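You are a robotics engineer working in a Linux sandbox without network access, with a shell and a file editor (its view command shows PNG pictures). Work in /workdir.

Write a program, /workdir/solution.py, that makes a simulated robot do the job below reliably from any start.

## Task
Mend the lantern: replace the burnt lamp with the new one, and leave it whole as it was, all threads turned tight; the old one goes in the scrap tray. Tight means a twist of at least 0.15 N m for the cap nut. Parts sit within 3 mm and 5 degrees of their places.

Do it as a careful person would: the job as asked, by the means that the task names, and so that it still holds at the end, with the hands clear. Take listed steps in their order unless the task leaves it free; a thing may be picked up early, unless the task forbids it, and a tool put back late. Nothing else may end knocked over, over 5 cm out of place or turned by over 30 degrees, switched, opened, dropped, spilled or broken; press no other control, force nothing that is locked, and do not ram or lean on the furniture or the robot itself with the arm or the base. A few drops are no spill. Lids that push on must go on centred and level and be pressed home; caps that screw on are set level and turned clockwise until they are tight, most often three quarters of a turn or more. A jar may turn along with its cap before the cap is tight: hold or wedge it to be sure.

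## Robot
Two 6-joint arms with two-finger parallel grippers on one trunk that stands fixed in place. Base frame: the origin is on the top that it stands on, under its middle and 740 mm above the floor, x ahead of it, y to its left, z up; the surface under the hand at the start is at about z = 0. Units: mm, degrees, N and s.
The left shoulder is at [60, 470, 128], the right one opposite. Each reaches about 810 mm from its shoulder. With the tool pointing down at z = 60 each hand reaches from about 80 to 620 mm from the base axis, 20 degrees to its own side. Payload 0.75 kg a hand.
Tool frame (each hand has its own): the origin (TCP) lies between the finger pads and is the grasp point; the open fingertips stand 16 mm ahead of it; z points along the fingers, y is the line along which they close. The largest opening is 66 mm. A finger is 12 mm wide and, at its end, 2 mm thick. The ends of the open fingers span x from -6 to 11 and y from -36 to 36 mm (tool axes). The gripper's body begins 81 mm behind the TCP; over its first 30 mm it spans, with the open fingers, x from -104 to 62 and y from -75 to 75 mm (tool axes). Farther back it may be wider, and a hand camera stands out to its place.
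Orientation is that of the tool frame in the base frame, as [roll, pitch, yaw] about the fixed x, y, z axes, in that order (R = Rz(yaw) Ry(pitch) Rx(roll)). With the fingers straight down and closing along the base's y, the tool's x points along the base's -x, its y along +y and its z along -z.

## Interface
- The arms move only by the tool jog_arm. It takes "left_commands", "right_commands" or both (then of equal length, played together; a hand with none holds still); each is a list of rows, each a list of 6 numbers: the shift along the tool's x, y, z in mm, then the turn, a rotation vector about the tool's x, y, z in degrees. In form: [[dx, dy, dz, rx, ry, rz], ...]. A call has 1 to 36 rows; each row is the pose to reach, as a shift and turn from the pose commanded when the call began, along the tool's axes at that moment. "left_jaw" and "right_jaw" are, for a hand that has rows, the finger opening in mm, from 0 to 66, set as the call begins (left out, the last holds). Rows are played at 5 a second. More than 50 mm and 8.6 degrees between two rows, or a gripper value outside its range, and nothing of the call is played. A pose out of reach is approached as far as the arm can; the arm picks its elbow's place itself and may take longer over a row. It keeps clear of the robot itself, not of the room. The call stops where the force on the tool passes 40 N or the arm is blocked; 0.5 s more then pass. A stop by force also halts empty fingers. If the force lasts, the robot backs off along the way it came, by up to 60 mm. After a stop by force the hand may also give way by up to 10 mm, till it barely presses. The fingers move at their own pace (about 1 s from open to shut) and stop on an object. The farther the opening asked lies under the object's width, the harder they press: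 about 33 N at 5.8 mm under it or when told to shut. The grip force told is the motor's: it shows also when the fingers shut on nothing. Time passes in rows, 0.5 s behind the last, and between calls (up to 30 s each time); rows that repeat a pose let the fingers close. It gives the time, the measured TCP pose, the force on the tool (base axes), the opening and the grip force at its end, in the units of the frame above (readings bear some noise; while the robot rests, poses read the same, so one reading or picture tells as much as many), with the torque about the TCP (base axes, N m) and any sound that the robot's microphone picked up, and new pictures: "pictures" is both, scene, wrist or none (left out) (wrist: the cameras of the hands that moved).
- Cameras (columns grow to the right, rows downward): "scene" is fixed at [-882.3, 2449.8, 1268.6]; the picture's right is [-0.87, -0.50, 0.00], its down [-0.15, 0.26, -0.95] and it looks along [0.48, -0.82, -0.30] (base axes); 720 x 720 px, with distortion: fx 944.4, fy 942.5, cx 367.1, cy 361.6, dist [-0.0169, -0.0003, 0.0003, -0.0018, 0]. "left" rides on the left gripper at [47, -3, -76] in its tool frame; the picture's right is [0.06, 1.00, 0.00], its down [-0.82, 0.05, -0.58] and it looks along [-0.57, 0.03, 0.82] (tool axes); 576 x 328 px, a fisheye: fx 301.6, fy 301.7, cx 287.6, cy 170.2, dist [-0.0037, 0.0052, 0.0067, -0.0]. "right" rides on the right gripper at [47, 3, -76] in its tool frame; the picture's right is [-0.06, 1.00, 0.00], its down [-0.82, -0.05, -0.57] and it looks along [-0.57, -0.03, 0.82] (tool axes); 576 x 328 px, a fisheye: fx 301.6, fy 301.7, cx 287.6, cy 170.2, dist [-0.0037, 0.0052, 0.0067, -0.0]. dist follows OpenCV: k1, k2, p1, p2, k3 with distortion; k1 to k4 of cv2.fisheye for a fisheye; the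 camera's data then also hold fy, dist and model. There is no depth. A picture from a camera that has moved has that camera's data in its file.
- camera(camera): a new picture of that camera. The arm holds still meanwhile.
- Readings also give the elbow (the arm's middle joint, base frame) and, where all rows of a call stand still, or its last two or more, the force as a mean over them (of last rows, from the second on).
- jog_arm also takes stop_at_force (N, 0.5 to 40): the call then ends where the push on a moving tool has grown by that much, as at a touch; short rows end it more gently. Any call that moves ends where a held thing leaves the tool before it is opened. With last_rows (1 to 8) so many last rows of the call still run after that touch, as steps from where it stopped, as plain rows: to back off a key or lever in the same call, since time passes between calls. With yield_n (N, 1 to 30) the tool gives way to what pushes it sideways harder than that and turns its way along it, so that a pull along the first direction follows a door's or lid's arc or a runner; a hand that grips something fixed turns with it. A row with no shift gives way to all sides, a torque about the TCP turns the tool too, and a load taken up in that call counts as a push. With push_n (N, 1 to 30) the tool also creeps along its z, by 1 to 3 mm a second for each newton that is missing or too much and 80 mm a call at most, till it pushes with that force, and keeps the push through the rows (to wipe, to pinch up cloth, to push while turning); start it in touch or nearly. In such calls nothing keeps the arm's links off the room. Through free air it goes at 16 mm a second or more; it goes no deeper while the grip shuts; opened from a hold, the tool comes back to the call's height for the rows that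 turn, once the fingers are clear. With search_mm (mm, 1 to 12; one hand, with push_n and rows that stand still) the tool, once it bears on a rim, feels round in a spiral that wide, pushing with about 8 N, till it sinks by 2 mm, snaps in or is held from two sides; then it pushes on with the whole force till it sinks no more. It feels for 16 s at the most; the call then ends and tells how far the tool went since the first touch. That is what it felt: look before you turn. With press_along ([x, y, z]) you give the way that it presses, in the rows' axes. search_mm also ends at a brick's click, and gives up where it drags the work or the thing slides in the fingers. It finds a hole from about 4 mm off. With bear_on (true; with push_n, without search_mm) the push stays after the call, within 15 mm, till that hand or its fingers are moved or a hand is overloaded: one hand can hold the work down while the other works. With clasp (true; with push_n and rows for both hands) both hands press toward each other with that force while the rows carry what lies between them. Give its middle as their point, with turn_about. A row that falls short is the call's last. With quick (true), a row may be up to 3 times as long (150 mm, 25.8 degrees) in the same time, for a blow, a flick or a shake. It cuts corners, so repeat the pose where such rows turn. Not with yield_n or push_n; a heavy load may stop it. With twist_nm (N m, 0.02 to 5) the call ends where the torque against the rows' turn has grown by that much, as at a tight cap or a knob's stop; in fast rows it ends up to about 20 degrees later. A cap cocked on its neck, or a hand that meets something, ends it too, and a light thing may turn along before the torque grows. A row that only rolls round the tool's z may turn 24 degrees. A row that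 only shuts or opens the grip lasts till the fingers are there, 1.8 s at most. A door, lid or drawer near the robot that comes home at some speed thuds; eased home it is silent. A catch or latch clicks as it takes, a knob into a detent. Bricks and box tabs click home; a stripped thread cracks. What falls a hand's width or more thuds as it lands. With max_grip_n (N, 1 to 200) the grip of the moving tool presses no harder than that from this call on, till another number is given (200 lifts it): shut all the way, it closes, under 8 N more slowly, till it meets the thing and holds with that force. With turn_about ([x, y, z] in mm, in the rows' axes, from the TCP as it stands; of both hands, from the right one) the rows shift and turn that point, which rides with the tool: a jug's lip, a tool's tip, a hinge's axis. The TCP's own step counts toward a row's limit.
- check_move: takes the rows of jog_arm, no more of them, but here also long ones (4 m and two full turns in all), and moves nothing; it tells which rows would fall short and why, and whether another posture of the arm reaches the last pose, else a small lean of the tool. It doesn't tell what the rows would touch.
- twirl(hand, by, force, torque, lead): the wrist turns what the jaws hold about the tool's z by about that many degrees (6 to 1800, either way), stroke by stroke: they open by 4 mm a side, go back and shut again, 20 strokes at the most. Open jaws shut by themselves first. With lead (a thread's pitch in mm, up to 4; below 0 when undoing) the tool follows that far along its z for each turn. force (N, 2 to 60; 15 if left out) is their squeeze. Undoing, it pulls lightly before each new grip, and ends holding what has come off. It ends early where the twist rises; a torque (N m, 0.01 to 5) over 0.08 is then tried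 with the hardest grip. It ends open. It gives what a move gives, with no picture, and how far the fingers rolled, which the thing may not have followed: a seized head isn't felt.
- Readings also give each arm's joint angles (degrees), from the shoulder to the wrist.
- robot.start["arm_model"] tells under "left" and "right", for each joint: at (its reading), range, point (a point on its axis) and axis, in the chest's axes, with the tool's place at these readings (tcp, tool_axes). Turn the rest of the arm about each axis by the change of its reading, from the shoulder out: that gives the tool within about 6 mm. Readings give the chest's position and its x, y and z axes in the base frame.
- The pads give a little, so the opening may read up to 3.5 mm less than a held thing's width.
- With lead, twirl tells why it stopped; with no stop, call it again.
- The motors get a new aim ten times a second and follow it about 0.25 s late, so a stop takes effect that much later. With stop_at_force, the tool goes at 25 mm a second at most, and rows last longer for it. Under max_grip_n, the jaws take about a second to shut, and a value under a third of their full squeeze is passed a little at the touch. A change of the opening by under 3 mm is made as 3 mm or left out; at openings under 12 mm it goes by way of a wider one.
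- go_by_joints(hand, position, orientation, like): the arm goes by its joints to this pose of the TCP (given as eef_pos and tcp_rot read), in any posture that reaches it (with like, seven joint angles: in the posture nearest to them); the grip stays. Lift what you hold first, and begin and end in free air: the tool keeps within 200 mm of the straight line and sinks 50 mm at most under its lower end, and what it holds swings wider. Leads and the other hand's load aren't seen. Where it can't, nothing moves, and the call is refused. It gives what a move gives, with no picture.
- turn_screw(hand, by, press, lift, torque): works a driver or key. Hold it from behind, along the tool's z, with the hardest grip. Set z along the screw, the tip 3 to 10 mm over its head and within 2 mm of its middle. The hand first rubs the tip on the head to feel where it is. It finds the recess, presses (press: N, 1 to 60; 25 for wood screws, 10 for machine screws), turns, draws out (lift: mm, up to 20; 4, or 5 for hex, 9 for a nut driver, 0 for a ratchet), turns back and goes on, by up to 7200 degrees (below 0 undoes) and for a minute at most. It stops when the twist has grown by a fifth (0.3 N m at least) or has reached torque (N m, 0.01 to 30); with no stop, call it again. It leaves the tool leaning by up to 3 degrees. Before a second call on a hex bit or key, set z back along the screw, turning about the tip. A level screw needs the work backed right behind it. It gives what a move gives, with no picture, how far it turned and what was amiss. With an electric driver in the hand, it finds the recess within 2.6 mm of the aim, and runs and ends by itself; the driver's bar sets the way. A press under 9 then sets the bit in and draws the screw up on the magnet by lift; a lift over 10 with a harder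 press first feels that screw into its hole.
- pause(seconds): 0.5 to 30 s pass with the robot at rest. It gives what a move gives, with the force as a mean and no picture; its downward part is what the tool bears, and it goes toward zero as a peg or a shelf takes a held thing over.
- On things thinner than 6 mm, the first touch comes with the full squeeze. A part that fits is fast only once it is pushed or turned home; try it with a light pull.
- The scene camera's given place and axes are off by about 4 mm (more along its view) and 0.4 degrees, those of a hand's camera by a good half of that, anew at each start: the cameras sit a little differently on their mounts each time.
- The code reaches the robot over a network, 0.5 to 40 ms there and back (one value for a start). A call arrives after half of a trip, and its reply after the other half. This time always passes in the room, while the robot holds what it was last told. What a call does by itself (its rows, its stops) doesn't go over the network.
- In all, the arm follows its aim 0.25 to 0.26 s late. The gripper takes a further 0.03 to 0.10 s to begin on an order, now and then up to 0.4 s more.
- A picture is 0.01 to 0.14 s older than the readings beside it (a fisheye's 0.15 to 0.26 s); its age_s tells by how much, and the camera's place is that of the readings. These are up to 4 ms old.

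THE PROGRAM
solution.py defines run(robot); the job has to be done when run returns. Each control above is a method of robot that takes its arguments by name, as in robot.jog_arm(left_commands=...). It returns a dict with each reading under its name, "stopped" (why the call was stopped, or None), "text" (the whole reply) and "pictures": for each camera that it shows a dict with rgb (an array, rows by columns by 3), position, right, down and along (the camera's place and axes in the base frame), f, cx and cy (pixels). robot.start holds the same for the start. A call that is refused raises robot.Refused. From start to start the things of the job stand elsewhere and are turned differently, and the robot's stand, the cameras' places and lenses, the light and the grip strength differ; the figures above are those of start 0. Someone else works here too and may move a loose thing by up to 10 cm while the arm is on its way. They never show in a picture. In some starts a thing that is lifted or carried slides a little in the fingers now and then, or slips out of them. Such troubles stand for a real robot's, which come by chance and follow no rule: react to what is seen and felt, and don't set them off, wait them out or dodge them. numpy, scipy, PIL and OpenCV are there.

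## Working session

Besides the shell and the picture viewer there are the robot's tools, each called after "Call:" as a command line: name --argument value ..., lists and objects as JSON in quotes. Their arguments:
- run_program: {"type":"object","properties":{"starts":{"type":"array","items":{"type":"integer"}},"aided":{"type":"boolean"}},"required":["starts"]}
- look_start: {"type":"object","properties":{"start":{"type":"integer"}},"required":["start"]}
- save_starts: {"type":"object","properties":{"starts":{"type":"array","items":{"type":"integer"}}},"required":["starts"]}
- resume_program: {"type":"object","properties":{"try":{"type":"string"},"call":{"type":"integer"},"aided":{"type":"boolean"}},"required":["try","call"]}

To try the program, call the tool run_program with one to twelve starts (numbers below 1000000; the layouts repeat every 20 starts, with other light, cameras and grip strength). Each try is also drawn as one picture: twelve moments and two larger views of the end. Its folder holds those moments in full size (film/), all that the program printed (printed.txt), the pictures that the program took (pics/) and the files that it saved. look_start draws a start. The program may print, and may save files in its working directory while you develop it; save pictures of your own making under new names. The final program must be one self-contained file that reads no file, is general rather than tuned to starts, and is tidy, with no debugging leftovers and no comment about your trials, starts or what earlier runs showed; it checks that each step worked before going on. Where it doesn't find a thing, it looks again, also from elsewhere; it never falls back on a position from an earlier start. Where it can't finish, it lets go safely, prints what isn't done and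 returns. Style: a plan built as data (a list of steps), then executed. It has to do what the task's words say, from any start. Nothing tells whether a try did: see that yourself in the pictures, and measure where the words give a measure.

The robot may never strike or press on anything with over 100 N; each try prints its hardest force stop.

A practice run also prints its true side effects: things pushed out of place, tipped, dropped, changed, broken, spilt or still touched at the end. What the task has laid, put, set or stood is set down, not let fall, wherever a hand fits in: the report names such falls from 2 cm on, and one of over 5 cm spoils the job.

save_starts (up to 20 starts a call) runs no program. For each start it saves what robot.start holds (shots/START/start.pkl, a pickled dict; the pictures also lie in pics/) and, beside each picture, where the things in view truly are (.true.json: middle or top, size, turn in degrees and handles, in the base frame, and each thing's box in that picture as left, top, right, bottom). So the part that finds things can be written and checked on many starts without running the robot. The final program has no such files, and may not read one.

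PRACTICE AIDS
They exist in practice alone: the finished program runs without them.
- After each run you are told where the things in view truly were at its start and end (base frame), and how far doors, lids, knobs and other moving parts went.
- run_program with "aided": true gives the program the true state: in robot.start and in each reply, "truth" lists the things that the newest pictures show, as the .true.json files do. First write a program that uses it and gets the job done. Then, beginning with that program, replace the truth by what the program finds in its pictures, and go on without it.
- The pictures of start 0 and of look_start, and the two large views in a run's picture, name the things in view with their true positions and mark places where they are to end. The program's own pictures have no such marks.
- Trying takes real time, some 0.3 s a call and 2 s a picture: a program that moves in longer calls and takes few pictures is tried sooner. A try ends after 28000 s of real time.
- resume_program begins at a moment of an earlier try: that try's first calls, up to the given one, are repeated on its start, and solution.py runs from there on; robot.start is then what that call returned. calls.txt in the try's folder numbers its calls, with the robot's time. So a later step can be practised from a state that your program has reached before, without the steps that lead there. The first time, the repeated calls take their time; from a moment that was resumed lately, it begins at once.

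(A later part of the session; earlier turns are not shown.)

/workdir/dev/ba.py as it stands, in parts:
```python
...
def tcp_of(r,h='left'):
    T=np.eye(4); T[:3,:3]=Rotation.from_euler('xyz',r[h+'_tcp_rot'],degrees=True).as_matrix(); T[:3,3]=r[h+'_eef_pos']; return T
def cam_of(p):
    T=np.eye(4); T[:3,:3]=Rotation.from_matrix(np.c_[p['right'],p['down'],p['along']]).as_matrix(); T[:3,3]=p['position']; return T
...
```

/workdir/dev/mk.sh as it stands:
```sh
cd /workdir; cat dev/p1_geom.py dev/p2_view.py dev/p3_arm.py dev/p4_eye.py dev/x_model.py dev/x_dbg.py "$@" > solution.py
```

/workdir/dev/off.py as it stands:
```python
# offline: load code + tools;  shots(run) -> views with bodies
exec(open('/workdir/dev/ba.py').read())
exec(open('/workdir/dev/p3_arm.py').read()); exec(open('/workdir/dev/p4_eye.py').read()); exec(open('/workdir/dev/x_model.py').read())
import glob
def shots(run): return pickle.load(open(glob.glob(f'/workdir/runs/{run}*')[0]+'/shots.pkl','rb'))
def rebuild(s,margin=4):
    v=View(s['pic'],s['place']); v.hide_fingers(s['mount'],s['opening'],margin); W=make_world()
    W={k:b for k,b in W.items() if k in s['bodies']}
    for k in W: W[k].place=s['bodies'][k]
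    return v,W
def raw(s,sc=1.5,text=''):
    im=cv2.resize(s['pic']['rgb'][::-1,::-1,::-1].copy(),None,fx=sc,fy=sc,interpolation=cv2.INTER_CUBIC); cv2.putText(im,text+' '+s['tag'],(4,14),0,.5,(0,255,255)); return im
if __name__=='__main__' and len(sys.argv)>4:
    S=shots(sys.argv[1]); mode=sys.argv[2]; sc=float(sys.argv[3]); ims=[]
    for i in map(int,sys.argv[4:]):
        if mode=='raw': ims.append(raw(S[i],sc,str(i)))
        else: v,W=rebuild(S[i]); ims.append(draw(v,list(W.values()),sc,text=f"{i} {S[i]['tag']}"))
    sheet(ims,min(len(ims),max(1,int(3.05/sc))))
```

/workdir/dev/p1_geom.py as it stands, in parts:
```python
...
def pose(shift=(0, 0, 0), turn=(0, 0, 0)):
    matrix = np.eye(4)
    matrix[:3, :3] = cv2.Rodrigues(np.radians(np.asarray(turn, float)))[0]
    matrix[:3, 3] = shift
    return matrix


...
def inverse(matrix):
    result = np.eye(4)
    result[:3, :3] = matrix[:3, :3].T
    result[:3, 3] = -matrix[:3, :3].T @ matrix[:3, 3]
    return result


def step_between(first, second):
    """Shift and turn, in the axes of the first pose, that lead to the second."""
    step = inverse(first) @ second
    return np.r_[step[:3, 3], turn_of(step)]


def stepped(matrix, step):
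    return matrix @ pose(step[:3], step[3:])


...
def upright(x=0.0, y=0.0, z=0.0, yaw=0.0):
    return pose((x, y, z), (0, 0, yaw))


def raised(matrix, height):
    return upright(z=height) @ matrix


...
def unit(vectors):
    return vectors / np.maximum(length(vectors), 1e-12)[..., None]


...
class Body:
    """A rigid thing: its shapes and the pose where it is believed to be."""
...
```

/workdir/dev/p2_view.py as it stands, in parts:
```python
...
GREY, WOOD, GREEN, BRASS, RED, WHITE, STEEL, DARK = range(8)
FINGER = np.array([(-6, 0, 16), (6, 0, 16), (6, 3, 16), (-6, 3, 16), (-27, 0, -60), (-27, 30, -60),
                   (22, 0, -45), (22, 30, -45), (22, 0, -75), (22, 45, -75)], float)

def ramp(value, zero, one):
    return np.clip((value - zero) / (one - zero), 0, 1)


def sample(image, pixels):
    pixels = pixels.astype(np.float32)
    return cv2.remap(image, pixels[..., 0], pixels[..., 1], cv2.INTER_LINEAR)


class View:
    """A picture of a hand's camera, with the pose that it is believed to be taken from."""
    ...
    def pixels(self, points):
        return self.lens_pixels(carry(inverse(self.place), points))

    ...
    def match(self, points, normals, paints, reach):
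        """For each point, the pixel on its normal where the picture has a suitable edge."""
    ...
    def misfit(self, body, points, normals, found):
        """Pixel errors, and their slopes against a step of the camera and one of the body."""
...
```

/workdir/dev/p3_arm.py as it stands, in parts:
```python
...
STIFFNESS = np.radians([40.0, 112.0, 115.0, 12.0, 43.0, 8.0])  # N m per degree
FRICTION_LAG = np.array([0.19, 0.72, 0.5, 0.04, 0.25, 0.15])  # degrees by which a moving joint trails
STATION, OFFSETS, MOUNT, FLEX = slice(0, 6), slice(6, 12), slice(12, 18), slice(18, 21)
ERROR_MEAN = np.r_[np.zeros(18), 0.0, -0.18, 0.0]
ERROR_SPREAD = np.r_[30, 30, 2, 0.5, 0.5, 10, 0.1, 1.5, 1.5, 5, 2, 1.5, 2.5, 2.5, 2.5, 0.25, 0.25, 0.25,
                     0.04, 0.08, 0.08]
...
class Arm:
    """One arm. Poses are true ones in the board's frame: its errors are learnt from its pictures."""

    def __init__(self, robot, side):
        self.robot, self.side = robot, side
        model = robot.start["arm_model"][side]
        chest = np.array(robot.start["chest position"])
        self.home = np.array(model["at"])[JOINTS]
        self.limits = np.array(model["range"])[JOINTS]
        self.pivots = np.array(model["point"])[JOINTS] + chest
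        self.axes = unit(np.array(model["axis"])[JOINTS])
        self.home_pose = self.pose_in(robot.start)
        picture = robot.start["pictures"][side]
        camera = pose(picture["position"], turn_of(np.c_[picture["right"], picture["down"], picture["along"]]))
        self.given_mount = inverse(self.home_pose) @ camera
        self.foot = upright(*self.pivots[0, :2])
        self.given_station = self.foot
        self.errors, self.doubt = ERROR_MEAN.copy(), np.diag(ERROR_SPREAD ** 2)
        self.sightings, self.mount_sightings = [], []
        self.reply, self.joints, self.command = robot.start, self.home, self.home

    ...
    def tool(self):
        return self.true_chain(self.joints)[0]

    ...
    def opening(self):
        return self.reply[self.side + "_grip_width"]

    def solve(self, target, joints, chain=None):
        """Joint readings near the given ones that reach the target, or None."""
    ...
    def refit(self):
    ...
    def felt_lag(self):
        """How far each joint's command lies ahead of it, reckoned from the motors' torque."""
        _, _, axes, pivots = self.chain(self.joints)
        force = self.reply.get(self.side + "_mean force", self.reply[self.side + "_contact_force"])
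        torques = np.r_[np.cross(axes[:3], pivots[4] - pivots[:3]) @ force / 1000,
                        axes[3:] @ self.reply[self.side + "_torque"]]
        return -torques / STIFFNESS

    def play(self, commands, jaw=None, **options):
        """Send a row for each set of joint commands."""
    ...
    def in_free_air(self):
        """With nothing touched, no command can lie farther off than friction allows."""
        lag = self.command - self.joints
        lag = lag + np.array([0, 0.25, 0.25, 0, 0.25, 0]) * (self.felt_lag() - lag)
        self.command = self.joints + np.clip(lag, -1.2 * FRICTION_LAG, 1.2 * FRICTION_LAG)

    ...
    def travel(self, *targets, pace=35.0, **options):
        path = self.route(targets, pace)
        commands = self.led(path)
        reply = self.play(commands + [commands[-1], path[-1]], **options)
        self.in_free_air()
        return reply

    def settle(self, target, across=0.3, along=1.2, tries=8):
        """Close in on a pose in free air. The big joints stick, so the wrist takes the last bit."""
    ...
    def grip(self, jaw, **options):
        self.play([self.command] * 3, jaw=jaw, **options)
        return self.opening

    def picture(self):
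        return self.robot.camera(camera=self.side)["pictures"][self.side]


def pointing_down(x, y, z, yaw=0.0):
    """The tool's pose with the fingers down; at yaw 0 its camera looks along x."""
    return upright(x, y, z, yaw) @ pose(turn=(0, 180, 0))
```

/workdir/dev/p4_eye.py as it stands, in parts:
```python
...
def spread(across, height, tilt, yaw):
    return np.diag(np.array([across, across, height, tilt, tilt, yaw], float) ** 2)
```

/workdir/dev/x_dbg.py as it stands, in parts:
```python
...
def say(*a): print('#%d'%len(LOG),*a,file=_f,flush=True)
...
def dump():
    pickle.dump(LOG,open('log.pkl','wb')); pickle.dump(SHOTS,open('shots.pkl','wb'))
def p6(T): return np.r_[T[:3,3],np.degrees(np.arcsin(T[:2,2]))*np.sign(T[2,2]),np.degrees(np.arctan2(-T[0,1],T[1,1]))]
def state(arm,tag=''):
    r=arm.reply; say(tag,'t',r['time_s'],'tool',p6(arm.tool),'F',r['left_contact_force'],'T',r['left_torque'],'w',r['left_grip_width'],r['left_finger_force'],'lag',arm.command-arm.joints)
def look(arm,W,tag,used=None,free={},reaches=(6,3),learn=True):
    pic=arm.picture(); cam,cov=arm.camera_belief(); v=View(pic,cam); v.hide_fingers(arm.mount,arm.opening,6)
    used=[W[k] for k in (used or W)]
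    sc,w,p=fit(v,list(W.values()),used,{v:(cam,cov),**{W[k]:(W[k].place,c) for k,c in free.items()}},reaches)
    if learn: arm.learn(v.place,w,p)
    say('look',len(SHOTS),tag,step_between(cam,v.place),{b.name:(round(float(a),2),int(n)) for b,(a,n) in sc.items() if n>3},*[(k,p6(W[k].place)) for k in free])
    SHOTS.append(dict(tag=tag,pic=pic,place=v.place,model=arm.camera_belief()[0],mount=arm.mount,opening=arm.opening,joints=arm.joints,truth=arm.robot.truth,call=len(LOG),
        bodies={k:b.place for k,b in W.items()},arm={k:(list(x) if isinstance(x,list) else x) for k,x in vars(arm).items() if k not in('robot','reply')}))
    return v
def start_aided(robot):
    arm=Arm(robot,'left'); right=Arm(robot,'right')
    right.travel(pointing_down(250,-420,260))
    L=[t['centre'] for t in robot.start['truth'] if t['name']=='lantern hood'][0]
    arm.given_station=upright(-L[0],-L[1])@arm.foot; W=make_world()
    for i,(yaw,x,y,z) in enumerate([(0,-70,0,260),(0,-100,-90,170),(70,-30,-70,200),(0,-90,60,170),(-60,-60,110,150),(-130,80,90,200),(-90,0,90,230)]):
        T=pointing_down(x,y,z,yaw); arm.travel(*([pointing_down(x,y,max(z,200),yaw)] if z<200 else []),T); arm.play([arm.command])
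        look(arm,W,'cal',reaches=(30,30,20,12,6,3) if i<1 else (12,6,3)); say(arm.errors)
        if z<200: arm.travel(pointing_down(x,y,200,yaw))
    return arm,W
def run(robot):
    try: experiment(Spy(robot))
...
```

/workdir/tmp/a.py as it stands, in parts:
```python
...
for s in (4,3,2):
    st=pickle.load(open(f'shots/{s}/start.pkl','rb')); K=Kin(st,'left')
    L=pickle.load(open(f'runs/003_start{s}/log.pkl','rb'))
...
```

View /workdir/tmp/a.png

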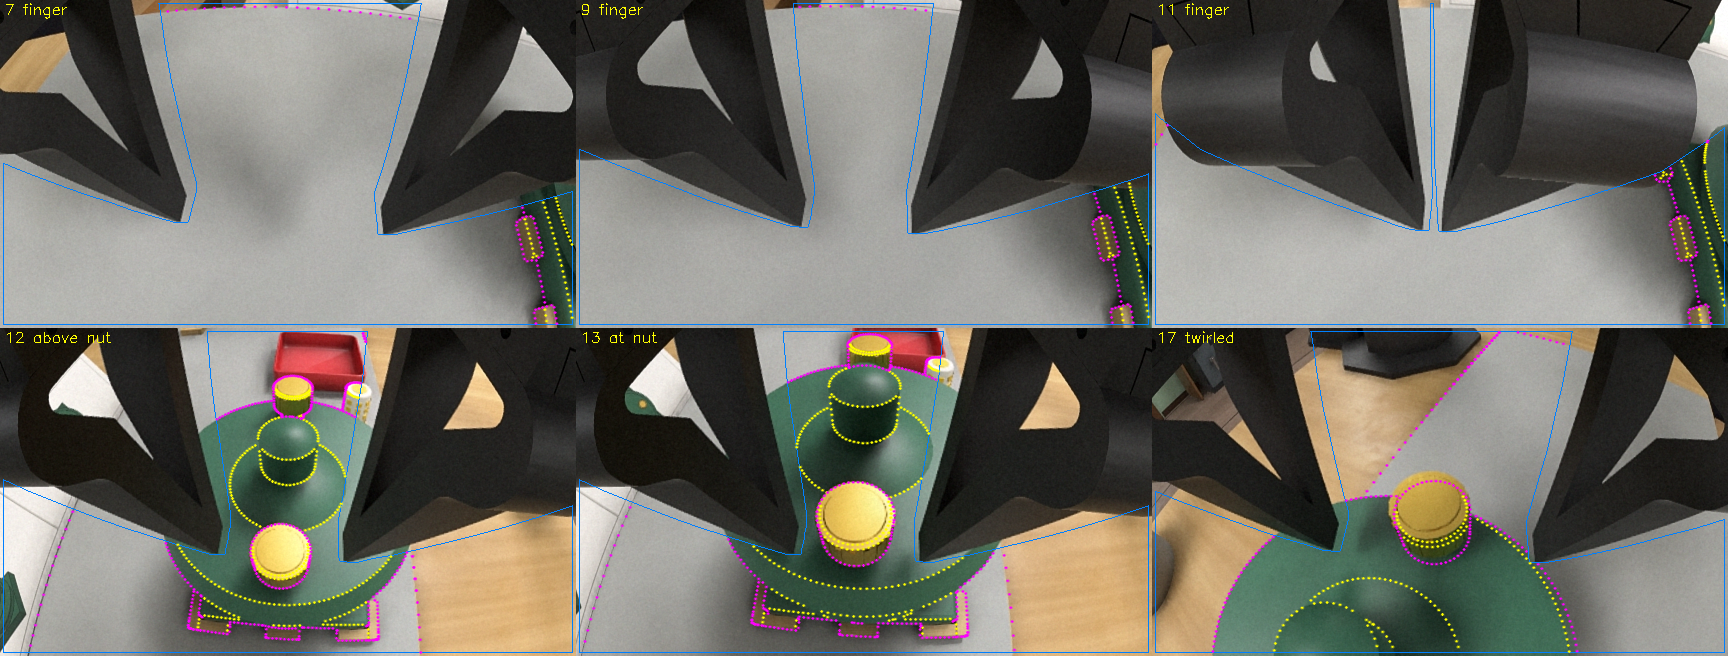

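```bash
cd /workdir; cat > dev/g4.py <<'EOF'
__name__='x'
exec(open('/workdir/dev/off.py').read())
from scipy.optimize import least_squares
S=shots('004'); items=[]
for i in (7,8,9,10,11): items.append(((4,'left'),S[i]['pic'],S[i]['arm']['given_mount'],S[i]['opening']))
for s in range(20):
    st=pickle.load(open(f'shots/{s}/start.pkl','rb'))
    for h in ('left','right'): items.append(((s,h),st['pictures'][h],inverse(tcp_of(st,h))@cam_of(st['pictures'][h]),st[h+'_grip_width']))
keys=sorted({i[0] for i in items}); known={(4,'left'):[-4.43,-1.7],(3,'left'):[0,-1.1],(2,'left'):[1.56,-.15]}
V=[View(i[1],np.eye(4)) for i in items]
def lines(g,op):
    xb,xc,y0,zt,xa,ya,y2,xd,yd=g
    L=np.array([[(xb,y0,zt),(xa,ya,-20)],[(xb,y0,zt),(xc,y0,zt)],[(xc,y2,zt),(xd,yd,-20)]]); P=[];T=[]
    for side in (-1,1):
        for (a,b),n in zip((L+(0,op/2,0))*(1,side,1),(14,6,14)):
            t=np.linspace(.15,.85,n)[:,None]; P.append(a+(b-a)*t); T.append(np.tile(unit(b-a),(n,1)))
    return np.vstack(P),np.vstack(T)
g0=np.array([-6,6,0,16,-16,0,2,13,15.]); x=np.r_[g0,np.zeros(6*len(keys))]
def cam(x,it): k=9+6*keys.index(it[0]); return pose(x[k:k+3])@it[2]@pose(turn=x[k+3:k+6])
for reach in (16,10,5,3,3):
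    M=[]
    for v,it in zip(V,items):
        v.place=cam(x,it); P,T=lines(x[:9],it[3]); u=v.pixels(P); n=unit(v.pixels(P+.1*T)-u)[:,::-1]*(1,-1)
        inside=v.pixels(np.c_[0*P[:,0],np.sign(P[:,1])*(it[3]/2+6),0*P[:,0]-12]); n*=np.sign(((u-inside)*n).sum(1))[:,None]
        f,q=v.match(P,n,np.tile([[DARK],[-1]],len(P)),reach)
        q=q*ramp((sample(v.rgb,(f+3*n)[None])-sample(v.rgb,(f-3*n)[None]))[0].mean(1),20,50); M.append((f,q,n))
    def res(x):
        o=[]
        for v,it,(f,q,n) in zip(V,items,M):
            v.place=cam(x,it); o.append(((v.pixels(lines(x[:9],it[3])[0])-f)*n).sum(1)*q/.5)
        m=x[9:].reshape(-1,6); o.append((m/[3,3,3,.25,.25,.25]).ravel()); o.append((x[:9]-g0)/10)
        for k,val in known.items(): o.append((m[keys.index(k),:2]-val)/.2)
        return np.concatenate(o)
    for it_ in range(2):
        r=res(x); J=np.array([(res(x+1e-4*e)-r)*1e4 for e in np.eye(len(x))]).T; w=np.ones(len(r)); n=68*len(items)
        for k in range(5):
            d=-np.linalg.solve(J.T@(J*w[:,None]),J.T@(w*r)); w[:n]=1/(1+((r+J@d)[:n]/(reach/3))**2)
        x+=d
    print(x[:9],np.median(abs(res(x)[:n]))*.5)
print(np.sqrt(np.diag(np.linalg.inv(J.T@(J*w[:,None]))))[:15])
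m=x[9:].reshape(-1,6); print(m.mean(0),m.std(0),abs(m).max(0)); print([m[keys.index(k)] for k in known])
print(np.array([it[2][:3,3] for it in items[5::2]]).T, [round(it[1]['f']) for it in items[5::2]])
EOF
python3 dev/g4.py
```

```text
[ -1.68   6.22   0.37  16.99 -15.75   3.91   7.6   14.66  19.84] 0.07037594582389306
[ -1.5    8.05  -0.08  16.65 -14.67   3.55   3.11  15.67  17.86] 0.062224331760374535
[ -1.54   8.23  -0.07  16.65 -14.55   3.49   2.26  15.73  17.52] 0.058260377148726755
[ -1.52   8.25  -0.07  16.34 -14.4    3.45   2.21  15.67  17.39] 0.05785576678747332
[ -1.5    8.26  -0.07  16.35 -14.39   3.45   2.23  15.69  17.38] 0.05774135140275713
[0.16 0.19 0.03 0.48 0.25 0.08 0.42 0.21 0.42 0.26 0.37 0.5  0.16 0.19 0.05]
[-0.16  0.4   0.   -0.01  0.03  0.  ] [2.15 1.63 2.66 0.1  0.12 0.18] [5.17 3.96 6.29 0.17 0.28 0.51]
[array([-4.24, -1.95,  3.34,  0.01,  0.17,  0.02]), array([-0.16, -1.06,  2.31, -0.16,  0.2 , -0.09]), array([ 1.56, -0.17,  0.48,  0.16,  0.11,  0.24])]
[[ 46.91  46.52  46.58  47.34  46.55  47.04  46.54  46.41  46.35  47.48  46.55  47.29  47.18  47.51  46.35  47.01  47.08  47.78  47.35  46.75]
 [ -3.54  -2.5   -3.37  -3.35  -2.84  -3.35  -3.25  -2.49  -2.47  -3.19  -3.29  -2.22  -2.44  -2.82  -2.99  -3.3   -2.04  -2.55  -2.97  -2.37]
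 [-75.32 -75.56 -75.26 -75.43 -75.44 -75.63 -75.63 -75.22 -75.13 -75.14 -75.54 -75.23 -75.25 -75.41 -75.43 -75.56 -75.44 -75.14 -75.32 -75.22]] [302, 302, 302, 302, 302, 302, 302, 302, 302, 302, 302, 302, 302, 302, 302, 302, 302, 302, 302, 302]
```

```bash
cd /workdir; python3 - <<'EOF'
s=open('dev/p2_view.py').read()
a=s.index('FINGER = np.array'); b=s.index('def ramp')
s=s[:a]+'''FINGER_HULL = np.array([(-1.5, 0, 16.4), (8.3, 0, 16.4), (8.3, 2.2, 16.4), (-29, 7, -60), (-29, 30, -60),
                        (17, 21, -28), (17, 55, -45), (10, 55, -75), (10, 7, -75)])
FINGER_LINES = np.array([[(-1.5, -0.07, 16.35), (-14.4, 3.45, -20)], [(-1.5, -0.07, 16.35), (8.26, -0.07, 16.35)],
                         [(8.26, 2.2, 16.35), (15.7, 17.4, -20)]])


'''+s[b:]
open('dev/p2_view.py','w').write(s)
s=open('dev/p4_eye.py').read()
s+='''
def sight_fingers(arm, picture):
    """Learn where the camera sits on the hand from the outline of the empty fingers."""
    view, given = View(picture, arm.mount), arm.given_mount
    shares = np.linspace(0.15, 0.85, 11)[:, None]
    lines = np.vstack([(FINGER_LINES + (0, arm.opening / 2, 0)) * (1, side, 1) for side in (-1, 1)])
    points = np.vstack([a + shares * (b - a) for a, b in lines])
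    ahead = points + 0.1 * np.repeat(unit(lines[:, 1] - lines[:, 0]), len(shares), 0)
    inside = np.sign(points) * (0, arm.opening / 2 + 8, 0) + (0, 0, -12)
    hand, prior = Body("hand", [], np.eye(4)), np.diag(ERROR_SPREAD[MOUNT] ** -2.0)
    for reach in (22, 16, 10, 5, 3, 3):
        pixels = view.pixels(points)
        normals = unit(view.pixels(ahead) - pixels)[:, ::-1] * (1, -1)
        normals *= np.sign(((pixels - view.pixels(inside)) * normals).sum(1))[:, None]
        found, quality = view.match(points, normals, np.tile([[DARK], [-1]], len(points)), reach)
        outer, inner = sample(view.rgb, np.array([found + 3 * normals, found - 3 * normals])).mean(2)
        for _ in range(3):
            errors, slopes, _ = view.misfit(hand, points, normals, found)
            trust = quality * ramp(outer - inner, 20, 50) / (max(0.5, reach / 6) ** 2 + errors ** 2)
            weight = slopes.T @ (slopes * trust[:, None])
            pull = slopes.T @ (trust * errors) + prior @ step_between(view.place, given)
            view.place = stepped(view.place, np.linalg.solve(weight + prior, pull))
    if (trust > 2).sum() > 24:
        arm.mount_sightings.append((view.place, weight / 2))
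        arm.refit()

'''
open('dev/p4_eye.py','w').write(s)
s=open('dev/p3_arm.py').read().replace("2.5, 2.5, 2.5, 0.25, 0.25, 0.25","2.0, 2.0, 3.0, 0.18, 0.18, 0.2"); open('dev/p3_arm.py','w').write(s)
s=open('dev/x_dbg.py').read().replace("pic=arm.picture(); cam,","pic=arm.picture()\n    if tag=='cal' and len(arm.mount_sightings)<3: sight_fingers(arm,pic)\n    cam,").replace("arm.opening,6)","arm.opening,3)").replace("; say(arm.errors)","").replace("    return arm,W\ndef run","    say(arm.errors); return arm,W\ndef run"); open('dev/x_dbg.py','w').write(s)
EOF
cat > dev/e4.py <<'EOF'
def experiment(robot):
    arm=Arm(robot,'left'); right=Arm(robot,'right')
    right.travel(pointing_down(250,-420,260))
    arm.travel(pointing_down(290,110,200,-90)); c0=arm.command.copy(); D=[]
    step=np.array([.03,.08,.06,.03,.035,.04])
    seq=list(range(1,21))+list(range(19,-21,-1))+list(range(-19,1))+[25,25,25,0,0,0,-25,-25,-25,0,0,0]
    for k in seq:
        arm.play([c0+k*step]*2); D.append((arm.command-c0,arm.joints-c0,arm.felt_lag(),arm.reply['time_s']))
    pickle.dump(D,open('D.pkl','wb'))
EOF
sh dev/mk.sh dev/e4.py
```

```text
(no output)
```

Call:
run_program --starts '[4,2]' --aided true

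```text
start 4: the program ran to its end; ended at 93 s after 94 calls; force stops 0; side effects: none; picture: runs/005_start4/film.png
truly, at the start (base frame, mm): louvre ring middle [290.0, 110.0, 65.0], turned -90.0 degrees; louvre ring middle [290.0, 110.0, 93.0], turned -90.0 degrees; lantern hood middle [290.0, 110.0, 126.0], turned -90.0 degrees; new lamp middle [235.0, -15.0, 51.0], turned -90.0 degrees; cap nut middle [290.0, 158.0, 126.0], turned -90.0 degrees; cap nut middle [290.0, 62.0, 126.0], turned -90.0 degrees; scrap tray top [265.0, -150.0, 18.0], turned -90.0 degrees; lantern base middle [290.0, 110.0, 70.0], turned -90.0 degrees; lantern repair board middle [350.0, 110.0, 13.0], turned -90.0 degrees; scrap tray middle [265.0, -150.0, 28.0], turned -90.0 degrees; lantern leaflet middle [620.0, 110.0, 133.0], turned -90.0 degrees
truly, at the end (base frame, mm): louvre ring middle [290.0, 110.0, 65.0], turned -90.0 degrees; louvre ring middle [290.0, 110.0, 93.0], turned -90.0 degrees; lantern hood middle [290.0, 110.0, 126.0], turned -90.0 degrees; new lamp middle [235.0, -15.0, 51.0], turned -90.0 degrees; cap nut middle [290.0, 158.0, 126.0], turned -90.0 degrees; cap nut middle [290.0, 62.0, 126.0], turned -90.0 degrees; scrap tray top [265.0, -150.0, 18.0], turned -90.0 degrees; lantern base middle [290.0, 110.0, 70.0], turned -90.0 degrees; lantern repair board middle [350.0, 110.0, 13.0], turned -90.0 degrees; scrap tray middle [265.0, -150.0, 28.0], turned -90.0 degrees; lantern leaflet middle [620.0, 110.0, 133.0], turned -90.0 degrees

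start 2: the program ran to its end; ended at 95 s after 94 calls; force stops 0; side effects: none; picture: runs/005_start2/film.png
truly, at the start (base frame, mm): louvre ring middle [290.0, 110.0, 65.0], turned -90.0 degrees; louvre ring middle [290.0, 110.0, 93.0], turned -90.0 degrees; lantern hood middle [290.0, 110.0, 126.0], turned -90.0 degrees; new lamp middle [235.0, -15.0, 51.0], turned -90.0 degrees; cap nut middle [290.0, 158.0, 126.0], turned -90.0 degrees; cap nut middle [290.0, 62.0, 126.0], turned -90.0 degrees; scrap tray top [265.0, -150.0, 18.0], turned -90.0 degrees; lantern base middle [290.0, 110.0, 70.0], turned -90.0 degrees; scrap tray middle [265.0, -150.0, 28.0], turned -90.0 degrees; lantern repair board middle [350.0, 110.0, 13.0], turned -90.0 degrees; lantern leaflet middle [622.0, 86.0, 133.0], turned -90.0 degrees
truly, at the end (base frame, mm): louvre ring middle [290.0, 110.0, 65.0], turned -90.0 degrees; louvre ring middle [290.0, 110.0, 93.0], turned -90.0 degrees; lantern hood middle [290.0, 110.0, 126.0], turned -90.0 degrees; new lamp middle [235.0, -15.0, 51.0], turned -90.0 degrees; cap nut middle [290.0, 158.0, 126.0], turned -90.0 degrees; cap nut middle [290.0, 62.0, 126.0], turned -90.0 degrees; scrap tray top [265.0, -150.0, 18.0], turned -90.0 degrees; lantern base middle [290.0, 110.0, 70.0], turned -90.0 degrees; lantern repair board middle [350.0, 110.0, 13.0], turned -90.0 degrees; scrap tray middle [265.0, -150.0, 28.0], turned -90.0 degrees; lantern leaflet middle [622.0, 86.0, 133.0], turned -90.0 degrees
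```

```bash
cd /workdir; cat > tmp/a.py <<'EOF'
import pickle,numpy as np,cv2
rows=[]
for s in (4,2):
    D=pickle.load(open(f'runs/005_start{s}/D.pkl','rb')); A=np.array([d[:3] for d in D]); ims=[]
    for j in range(6):
        im=np.full((230,560,3),255,np.uint8); sc=105/abs(A[:,0,j]).max()
        for g in np.arange(-3,3,.25): cv2.line(im,(0,int(115-g*sc)),(560,int(115-g*sc)),(220,220,220) if g else (0,0,0))
        for y,c in ((A[:,0,j],(0,0,255)),(A[:,1,j],(255,0,0)),(A[:,2,j],(0,160,0)),(A[:,0,j]-A[:,1,j],(0,0,0))):
            cv2.polylines(im,[np.c_[np.arange(len(y))*6,115-y*sc].astype(np.int32)],False,c,1,cv2.LINE_AA)
        cv2.putText(im,f's{s} j{j}',(400,14),0,.5,0); ims.append(im)
    rows+=[np.hstack(ims[:3]),np.hstack(ims[3:])]
cv2.imwrite('tmp/a.png',np.vstack(rows))
EOF
python3 tmp/a.py
```

```text
(no output)
```

View /workdir/tmp/a.png

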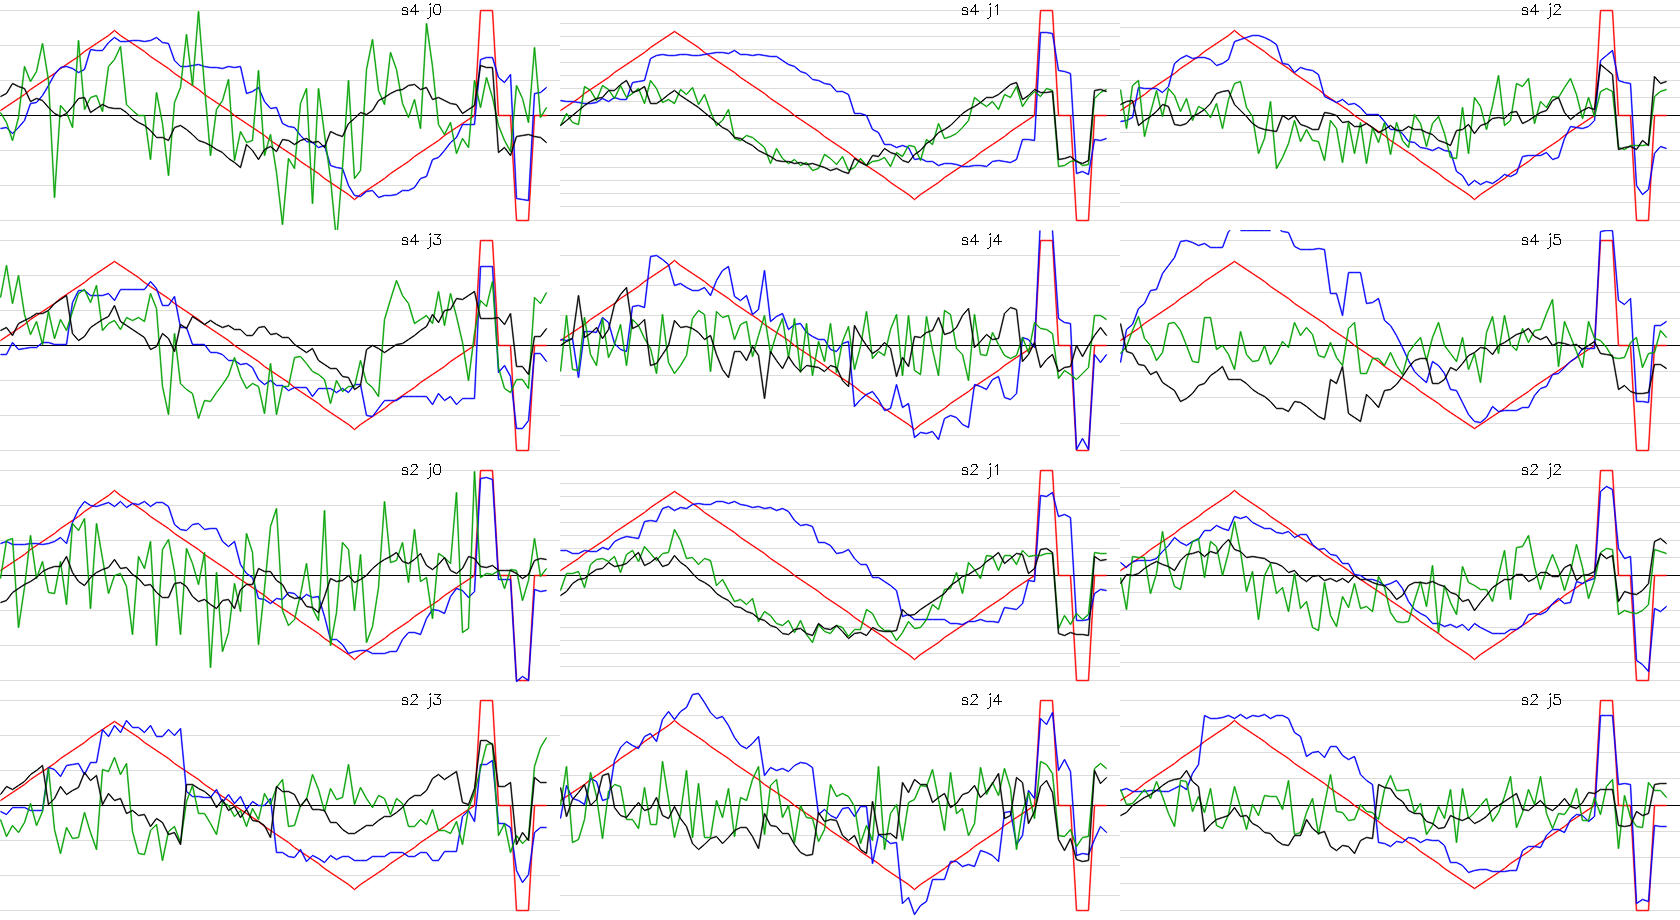

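```bash
cd /workdir; python3 -c "
import pickle,numpy as np
np.set_printoptions(precision=3,suppress=True,linewidth=200)
L=pickle.load(open('runs/005_start4/log.pkl','rb'))
print(np.array(L[5][1]['left_commands']))
for n,kw,r in L[1:14]+L[-12:]: print(r['time_s'],r['left_tcp_rot'],r['left_joint angles'],r['left_torque'],r['left_contact_force'],r.get('left_mean force'))
"
```

```text
[[ 0.021 -0.4    0.903  0.119  0.132 -0.011]
 [ 0.021 -0.4    0.903  0.119  0.132 -0.011]]
8.0 [-179.4, -1.0, 89.7] [57.3, 13.7, 0.0, 78.4, -0.1, 89.1, -33.0] [-0.02, -0.1, 0.03] [-0.6, 0.0, -0.5] None
8.9 [-179.5, -0.9, 89.7] [57.3, 13.7, 0.0, 78.4, -0.1, 88.9, -33.0] [0.18, 0.03, 0.01] [2.8, -4.3, 2.3] None
9.8 [-179.5, -0.9, 90.0] [57.3, 13.7, 0.0, 78.4, 0.0, 88.9, -32.8] [-0.09, -0.2, 0.0] [-1.2, 1.7, -1.2] None
10.8 [-179.4, -0.9, 90.1] [57.3, 13.7, 0.0, 78.5, 0.0, 88.9, -32.7] [0.16, 0.03, -0.02] [2.6, -4.6, 2.6] None
11.7 [-179.4, -1.0, 90.2] [57.3, 13.7, 0.0, 78.8, 0.0, 88.7, -32.5] [0.19, 0.0, -0.04] [3.3, -5.2, 3.0] None
12.6 [-179.2, -1.3, 90.2] [57.4, 13.7, 0.0, 78.8, 0.0, 89.1, -32.4] [-0.12, -0.13, -0.01] [-3.3, 6.2, -1.8] None
13.5 [-179.2, -1.3, 90.2] [57.5, 13.7, 0.0, 78.8, 0.0, 89.1, -32.3] [0.06, 0.02, 0.0] [-1.2, 2.6, 0.4] None
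14.5 [-179.2, -1.3, 90.2] [57.5, 13.7, 0.0, 78.8, 0.0, 89.1, -32.3] [0.13, 0.04, 0.02] [1.3, -1.1, 2.3] None
15.4 [-179.1, -1.4, 90.3] [57.6, 13.7, 0.0, 78.9, 0.0, 89.1, -32.2] [-0.14, -0.09, 0.01] [-1.5, 3.9, 0.0] None
16.3 [-179.1, -1.4, 90.3] [57.6, 13.7, 0.0, 78.9, 0.0, 89.1, -32.1] [0.09, 0.0, -0.03] [0.6, -0.2, 2.5] None
17.3 [-179.0, -1.6, 90.3] [57.7, 13.8, 0.0, 79.2, 0.0, 88.9, -32.0] [0.0, -0.01, -0.03] [-0.5, -1.0, 1.8] None
18.2 [-179.0, -1.6, 90.4] [57.8, 13.8, 0.0, 79.3, 0.0, 88.9, -31.9] [-0.09, -0.1, -0.02] [-1.7, 2.9, 0.5] None
19.2 [-179.0, -1.6, 90.4] [57.8, 13.8, 0.0, 79.3, 0.0, 88.9, -31.9] [0.12, 0.05, 0.0] [0.1, -0.1, 1.6] None
82.9 [-177.3, -3.3, 90.4] [57.8, 15.0, 0.0, 79.2, 0.5, 90.0, -31.8] [-0.05, -0.11, -0.01] [0.6, -0.8, 2.2] None
83.8 [-177.3, -3.3, 90.4] [57.8, 15.0, 0.0, 79.3, 0.5, 90.0, -31.8] [-0.05, -0.1, 0.0] [0.6, -0.8, 2.1] [0.54, -0.05, 2.48]
84.8 [-177.3, -3.3, 90.4] [57.8, 15.1, 0.0, 79.3, 0.5, 90.0, -31.8] [-0.01, -0.12, 0.01] [0.5, 0.5, 2.1] [0.32, -0.13, 2.23]
85.7 [-178.9, -2.1, 89.9] [57.7, 14.3, 0.0, 79.0, -0.2, 89.1, -32.5] [0.16, 0.14, 0.02] [1.0, -1.8, -3.2] None
86.6 [-178.9, -2.0, 89.9] [57.7, 14.3, 0.0, 78.9, -0.2, 89.1, -32.5] [0.1, 0.14, 0.02] [0.6, -2.2, -3.4] [0.62, -1.53, -3.39]
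87.5 [-179.0, -2.0, 89.9] [57.7, 14.3, 0.0, 78.9, -0.2, 89.1, -32.5] [0.12, 0.16, 0.0] [1.3, -1.5, -2.0] [0.53, -1.62, -2.98]
88.5 [178.3, 1.5, 89.8] [56.8, 12.4, 0.0, 77.5, -0.6, 88.1, -33.5] [0.15, 0.16, -0.01] [1.2, -1.2, -2.9] None
89.4 [178.3, 1.5, 89.8] [56.8, 12.3, 0.0, 77.4, -0.6, 88.0, -33.5] [0.12, 0.14, 0.03] [0.8, -1.2, -2.6] [1.38, -1.76, -2.92]
90.3 [178.3, 1.6, 89.8] [56.8, 12.3, 0.0, 77.4, -0.6, 88.0, -33.5] [0.08, 0.13, 0.01] [0.8, -1.9, -1.9] [1.16, -1.93, -2.85]
91.2 [179.8, 0.2, 89.8] [57.6, 13.0, 0.0, 78.0, -0.1, 88.8, -32.7] [-0.12, -0.16, 0.01] [1.0, -0.1, 1.8] None
92.2 [179.8, 0.2, 89.8] [57.6, 13.0, 0.0, 78.0, -0.1, 88.8, -32.7] [-0.12, -0.15, -0.02] [0.9, -0.7, 2.2] [0.24, -0.43, 2.27]
93.1 [179.8, 0.1, 89.8] [57.6, 13.0, 0.0, 78.0, -0.1, 88.8, -32.7] [-0.09, -0.15, -0.01] [-0.1, 0.1, 2.4] [0.18, -0.11, 2.39]
```

```bash
cd /workdir
sed -i 's/FRICTION_LAG = np.array(\[0.19, 0.72, 0.5, 0.04, 0.25, 0.15\])/FRICTION_LAG = np.array([0.19, 0.68, 0.42, 0.18, 0.2, 0.15])/' dev/p3_arm.py
cat > dev/x_act.py <<'EOF'
def roll_to(arm,angle,pace=23.0,**kw):
    c=arm.command.copy(); n=int(np.ceil(abs(angle-c[5])/pace)) or 1
    return arm.play([np.r_[c[:5],a] for a in np.linspace(c[5],angle,n+1)[1:]],**kw)
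def lift_cmd(arm,h):
    return arm.solve(raised(arm.tool,h),arm.joints)-arm.joints
def at(arm,x,y,z):
    T=arm.tool; return pointing_down(x,y,z,np.degrees(np.arctan2(-T[0,1],T[1,1])))
def tr(robot,*names):
    say('   truth',[(t['name'],t['centre'],t['yaw'],t['tilt'])+((t['size'],) if not names else ()) for t in robot.truth if 'centre' in t and (any(n in t['name'] for n in names) if names else not any(n in t['name'] for n in ('leaflet','board','tray','nut','hood','new')))])
def unscrew(arm,W,robot,name,x,y,z,width,strokes=16,pitch=1.0):
    roll_to(arm,-160)
    for i in range(strokes):
        arm.settle(at(arm,x,y,z+i*pitch*.9),across=0.8)
        arm.grip(0); z0=arm.tool[2,3]
        if i==0:
            for k in range(3): roll_to(arm,arm.command[5]+3); state(arm,'break')
        roll_to(arm,160); z1=arm.tool[2,3]
        c=arm.command.copy(); up=c+lift_cmd(arm,10); arm.play([up,up]); z2=arm.tool[2,3]; say('stroke',i,np.array([z0,z1,z2]),arm.opening,arm.reply['left_contact_force'],p6(arm.tool))
        if z2-z1>3.5: return True
        arm.play([c]); arm.grip(width+9); arm.in_free_air(); roll_to(arm,-160)
    return False
EOF
cat > dev/e5.py <<'EOF'
def experiment(robot):
    arm,W=start_aided(robot)
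    for name,y,spot in (('nutA',48,(-70,120)),('nutB',-48,(-20,120))):
        arm.travel(pointing_down(0,y,200,-90),pointing_down(0,y,175,-90),jaw=32)
        look(arm,W,'above nut',free={name:spread(1,.3,.1,.01)})
        T=pointing_down(0,y,139,-90); arm.travel(T,pace=8)
        if not unscrew(arm,W,robot,name,0,y,139,22): return
        arm.travel(raised(arm.tool,40),pace=10); arm.travel(pointing_down(*spot,190,-90)); W[name].place=arm.tool@pose((0,0,24),(0,180,0))
        look(arm,W,'lifted',free={name:spread(2,2,4,.01)},reaches=(12,6,3)); say(p6(inverse(arm.tool)@W[name].place)); tr(robot,'nut')
        arm.travel(pointing_down(*spot,50,-90))
        arm.travel(pointing_down(*spot,34,-90),pace=4); state(arm,'down'); arm.grip(40); state(arm)
        arm.travel(pointing_down(*spot,80,-90)); W[name].place=upright(*spot,14); look(arm,W,'nut down',free={name:spread(3,.3,.1,.01)},reaches=(12,6,3)); tr(robot,'nut')
        arm.travel(pointing_down(*spot,200,-90))
    arm.travel(pointing_down(0,60,190,-90),jaw=66); look(arm,W,'end',free={'hood':spread(1,.3,.1,.01)})
    arm.travel(pointing_down(-50,0,180,0),jaw=66); look(arm,W,'end',free={'hood':spread(1,.3,.1,.01)})
EOF
sh dev/mk.sh dev/x_act.py dev/e5.py
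```

```text
(no output)
```

Call:
run_program --starts '[4]' --aided true

```text
start 4: the program ran to its end; ended at 6 s after 4 calls; force stops 0; side effects: none; picture: runs/006_start4/film.png
truly, at the start (base frame, mm): louvre ring middle [290.0, 110.0, 65.0], turned -90.0 degrees; louvre ring middle [290.0, 110.0, 93.0], turned -90.0 degrees; lantern hood middle [290.0, 110.0, 126.0], turned -90.0 degrees; new lamp middle [235.0, -15.0, 51.0], turned -90.0 degrees; cap nut middle [290.0, 158.0, 126.0], turned -90.0 degrees; cap nut middle [290.0, 62.0, 126.0], turned -90.0 degrees; scrap tray top [265.0, -150.0, 18.0], turned -90.0 degrees; lantern base middle [290.0, 110.0, 70.0], turned -90.0 degrees; lantern repair board middle [350.0, 110.0, 13.0], turned -90.0 degrees; scrap tray middle [265.0, -150.0, 28.0], turned -90.0 degrees; lantern leaflet middle [620.0, 110.0, 133.0], turned -90.0 degrees
truly, at the end (base frame, mm): louvre ring middle [290.0, 110.0, 65.0], turned -90.0 degrees; louvre ring middle [290.0, 110.0, 93.0], turned -90.0 degrees; lantern hood middle [290.0, 110.0, 126.0], turned -90.0 degrees; new lamp middle [235.0, -15.0, 51.0], turned -90.0 degrees; cap nut middle [290.0, 158.0, 126.0], turned -90.0 degrees; cap nut middle [290.0, 62.0, 126.0], turned -90.0 degrees; scrap tray top [265.0, -150.0, 18.0], turned -90.0 degrees; lantern base middle [290.0, 110.0, 70.0], turned -90.0 degrees; lantern repair board middle [350.0, 110.0, 13.0], turned -90.0 degrees; scrap tray middle [265.0, -150.0, 28.0], turned -90.0 degrees; lantern leaflet middle [620.0, 110.0, 133.0], turned -90.0 degrees
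, line 698, in start_aided
    look(arm,W,'cal',reaches=(30,30,20,12,6,3) if i<1 else (12,6,3))
    ~~~~^^^^^^^^^^^^^^^^^^^^^^^^^^^^^^^^^^^^^^^^^^^^^^^^^^^^^^^^^^^^
  File "solution.py", line 683, in look
    cam,cov=arm.camera_belief(); v=View(pic,cam); v.hide_fingers(arm.mount,arm.opening,3)
                                                  ~~~~~~~~~~~~~~^^^^^^^^^^^^^^^^^^^^^^^^^
  File "solution.py", line 268, in hide_fingers
    corners = carry(inverse(mount), (FINGER + (0, opening / 2, 0)) * (1, side, 1))
                                     ^^^^^^
NameError: name 'FINGER' is not defined
```

```bash
cd /workdir; tr -s ' ' < runs/006_start4/dbg.txt | sed "s/{'board.*}//" | cut -c1-230
```

```text
#4 Traceback (most recent call last):
 File "solution.py", line 702, in run
 try: experiment(Spy(robot))
 ~~~~~~~~~~^^^^^^^^^^^^
 File "solution.py", line 727, in experiment
 arm,W=start_aided(robot)
 ~~~~~~~~~~~^^^^^^^
 File "solution.py", line 698, in start_aided
 look(arm,W,'cal',reaches=(30,30,20,12,6,3) if i<1 else (12,6,3))
 ~~~~^^^^^^^^^^^^^^^^^^^^^^^^^^^^^^^^^^^^^^^^^^^^^^^^^^^^^^^^^^^^
 File "solution.py", line 683, in look
 cam,cov=arm.camera_belief(); v=View(pic,cam); v.hide_fingers(arm.mount,arm.opening,3)
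 ~~~~~~~~~~~~~~^^^^^^^^^^^^^^^^^^^^^^^^^
 File "solution.py", line 268, in hide_fingers
 corners = carry(inverse(mount), (FINGER + (0, opening / 2, 0)) * (1, side, 1))
 ^^^^^^
NameError: name 'FINGER' is not defined
```

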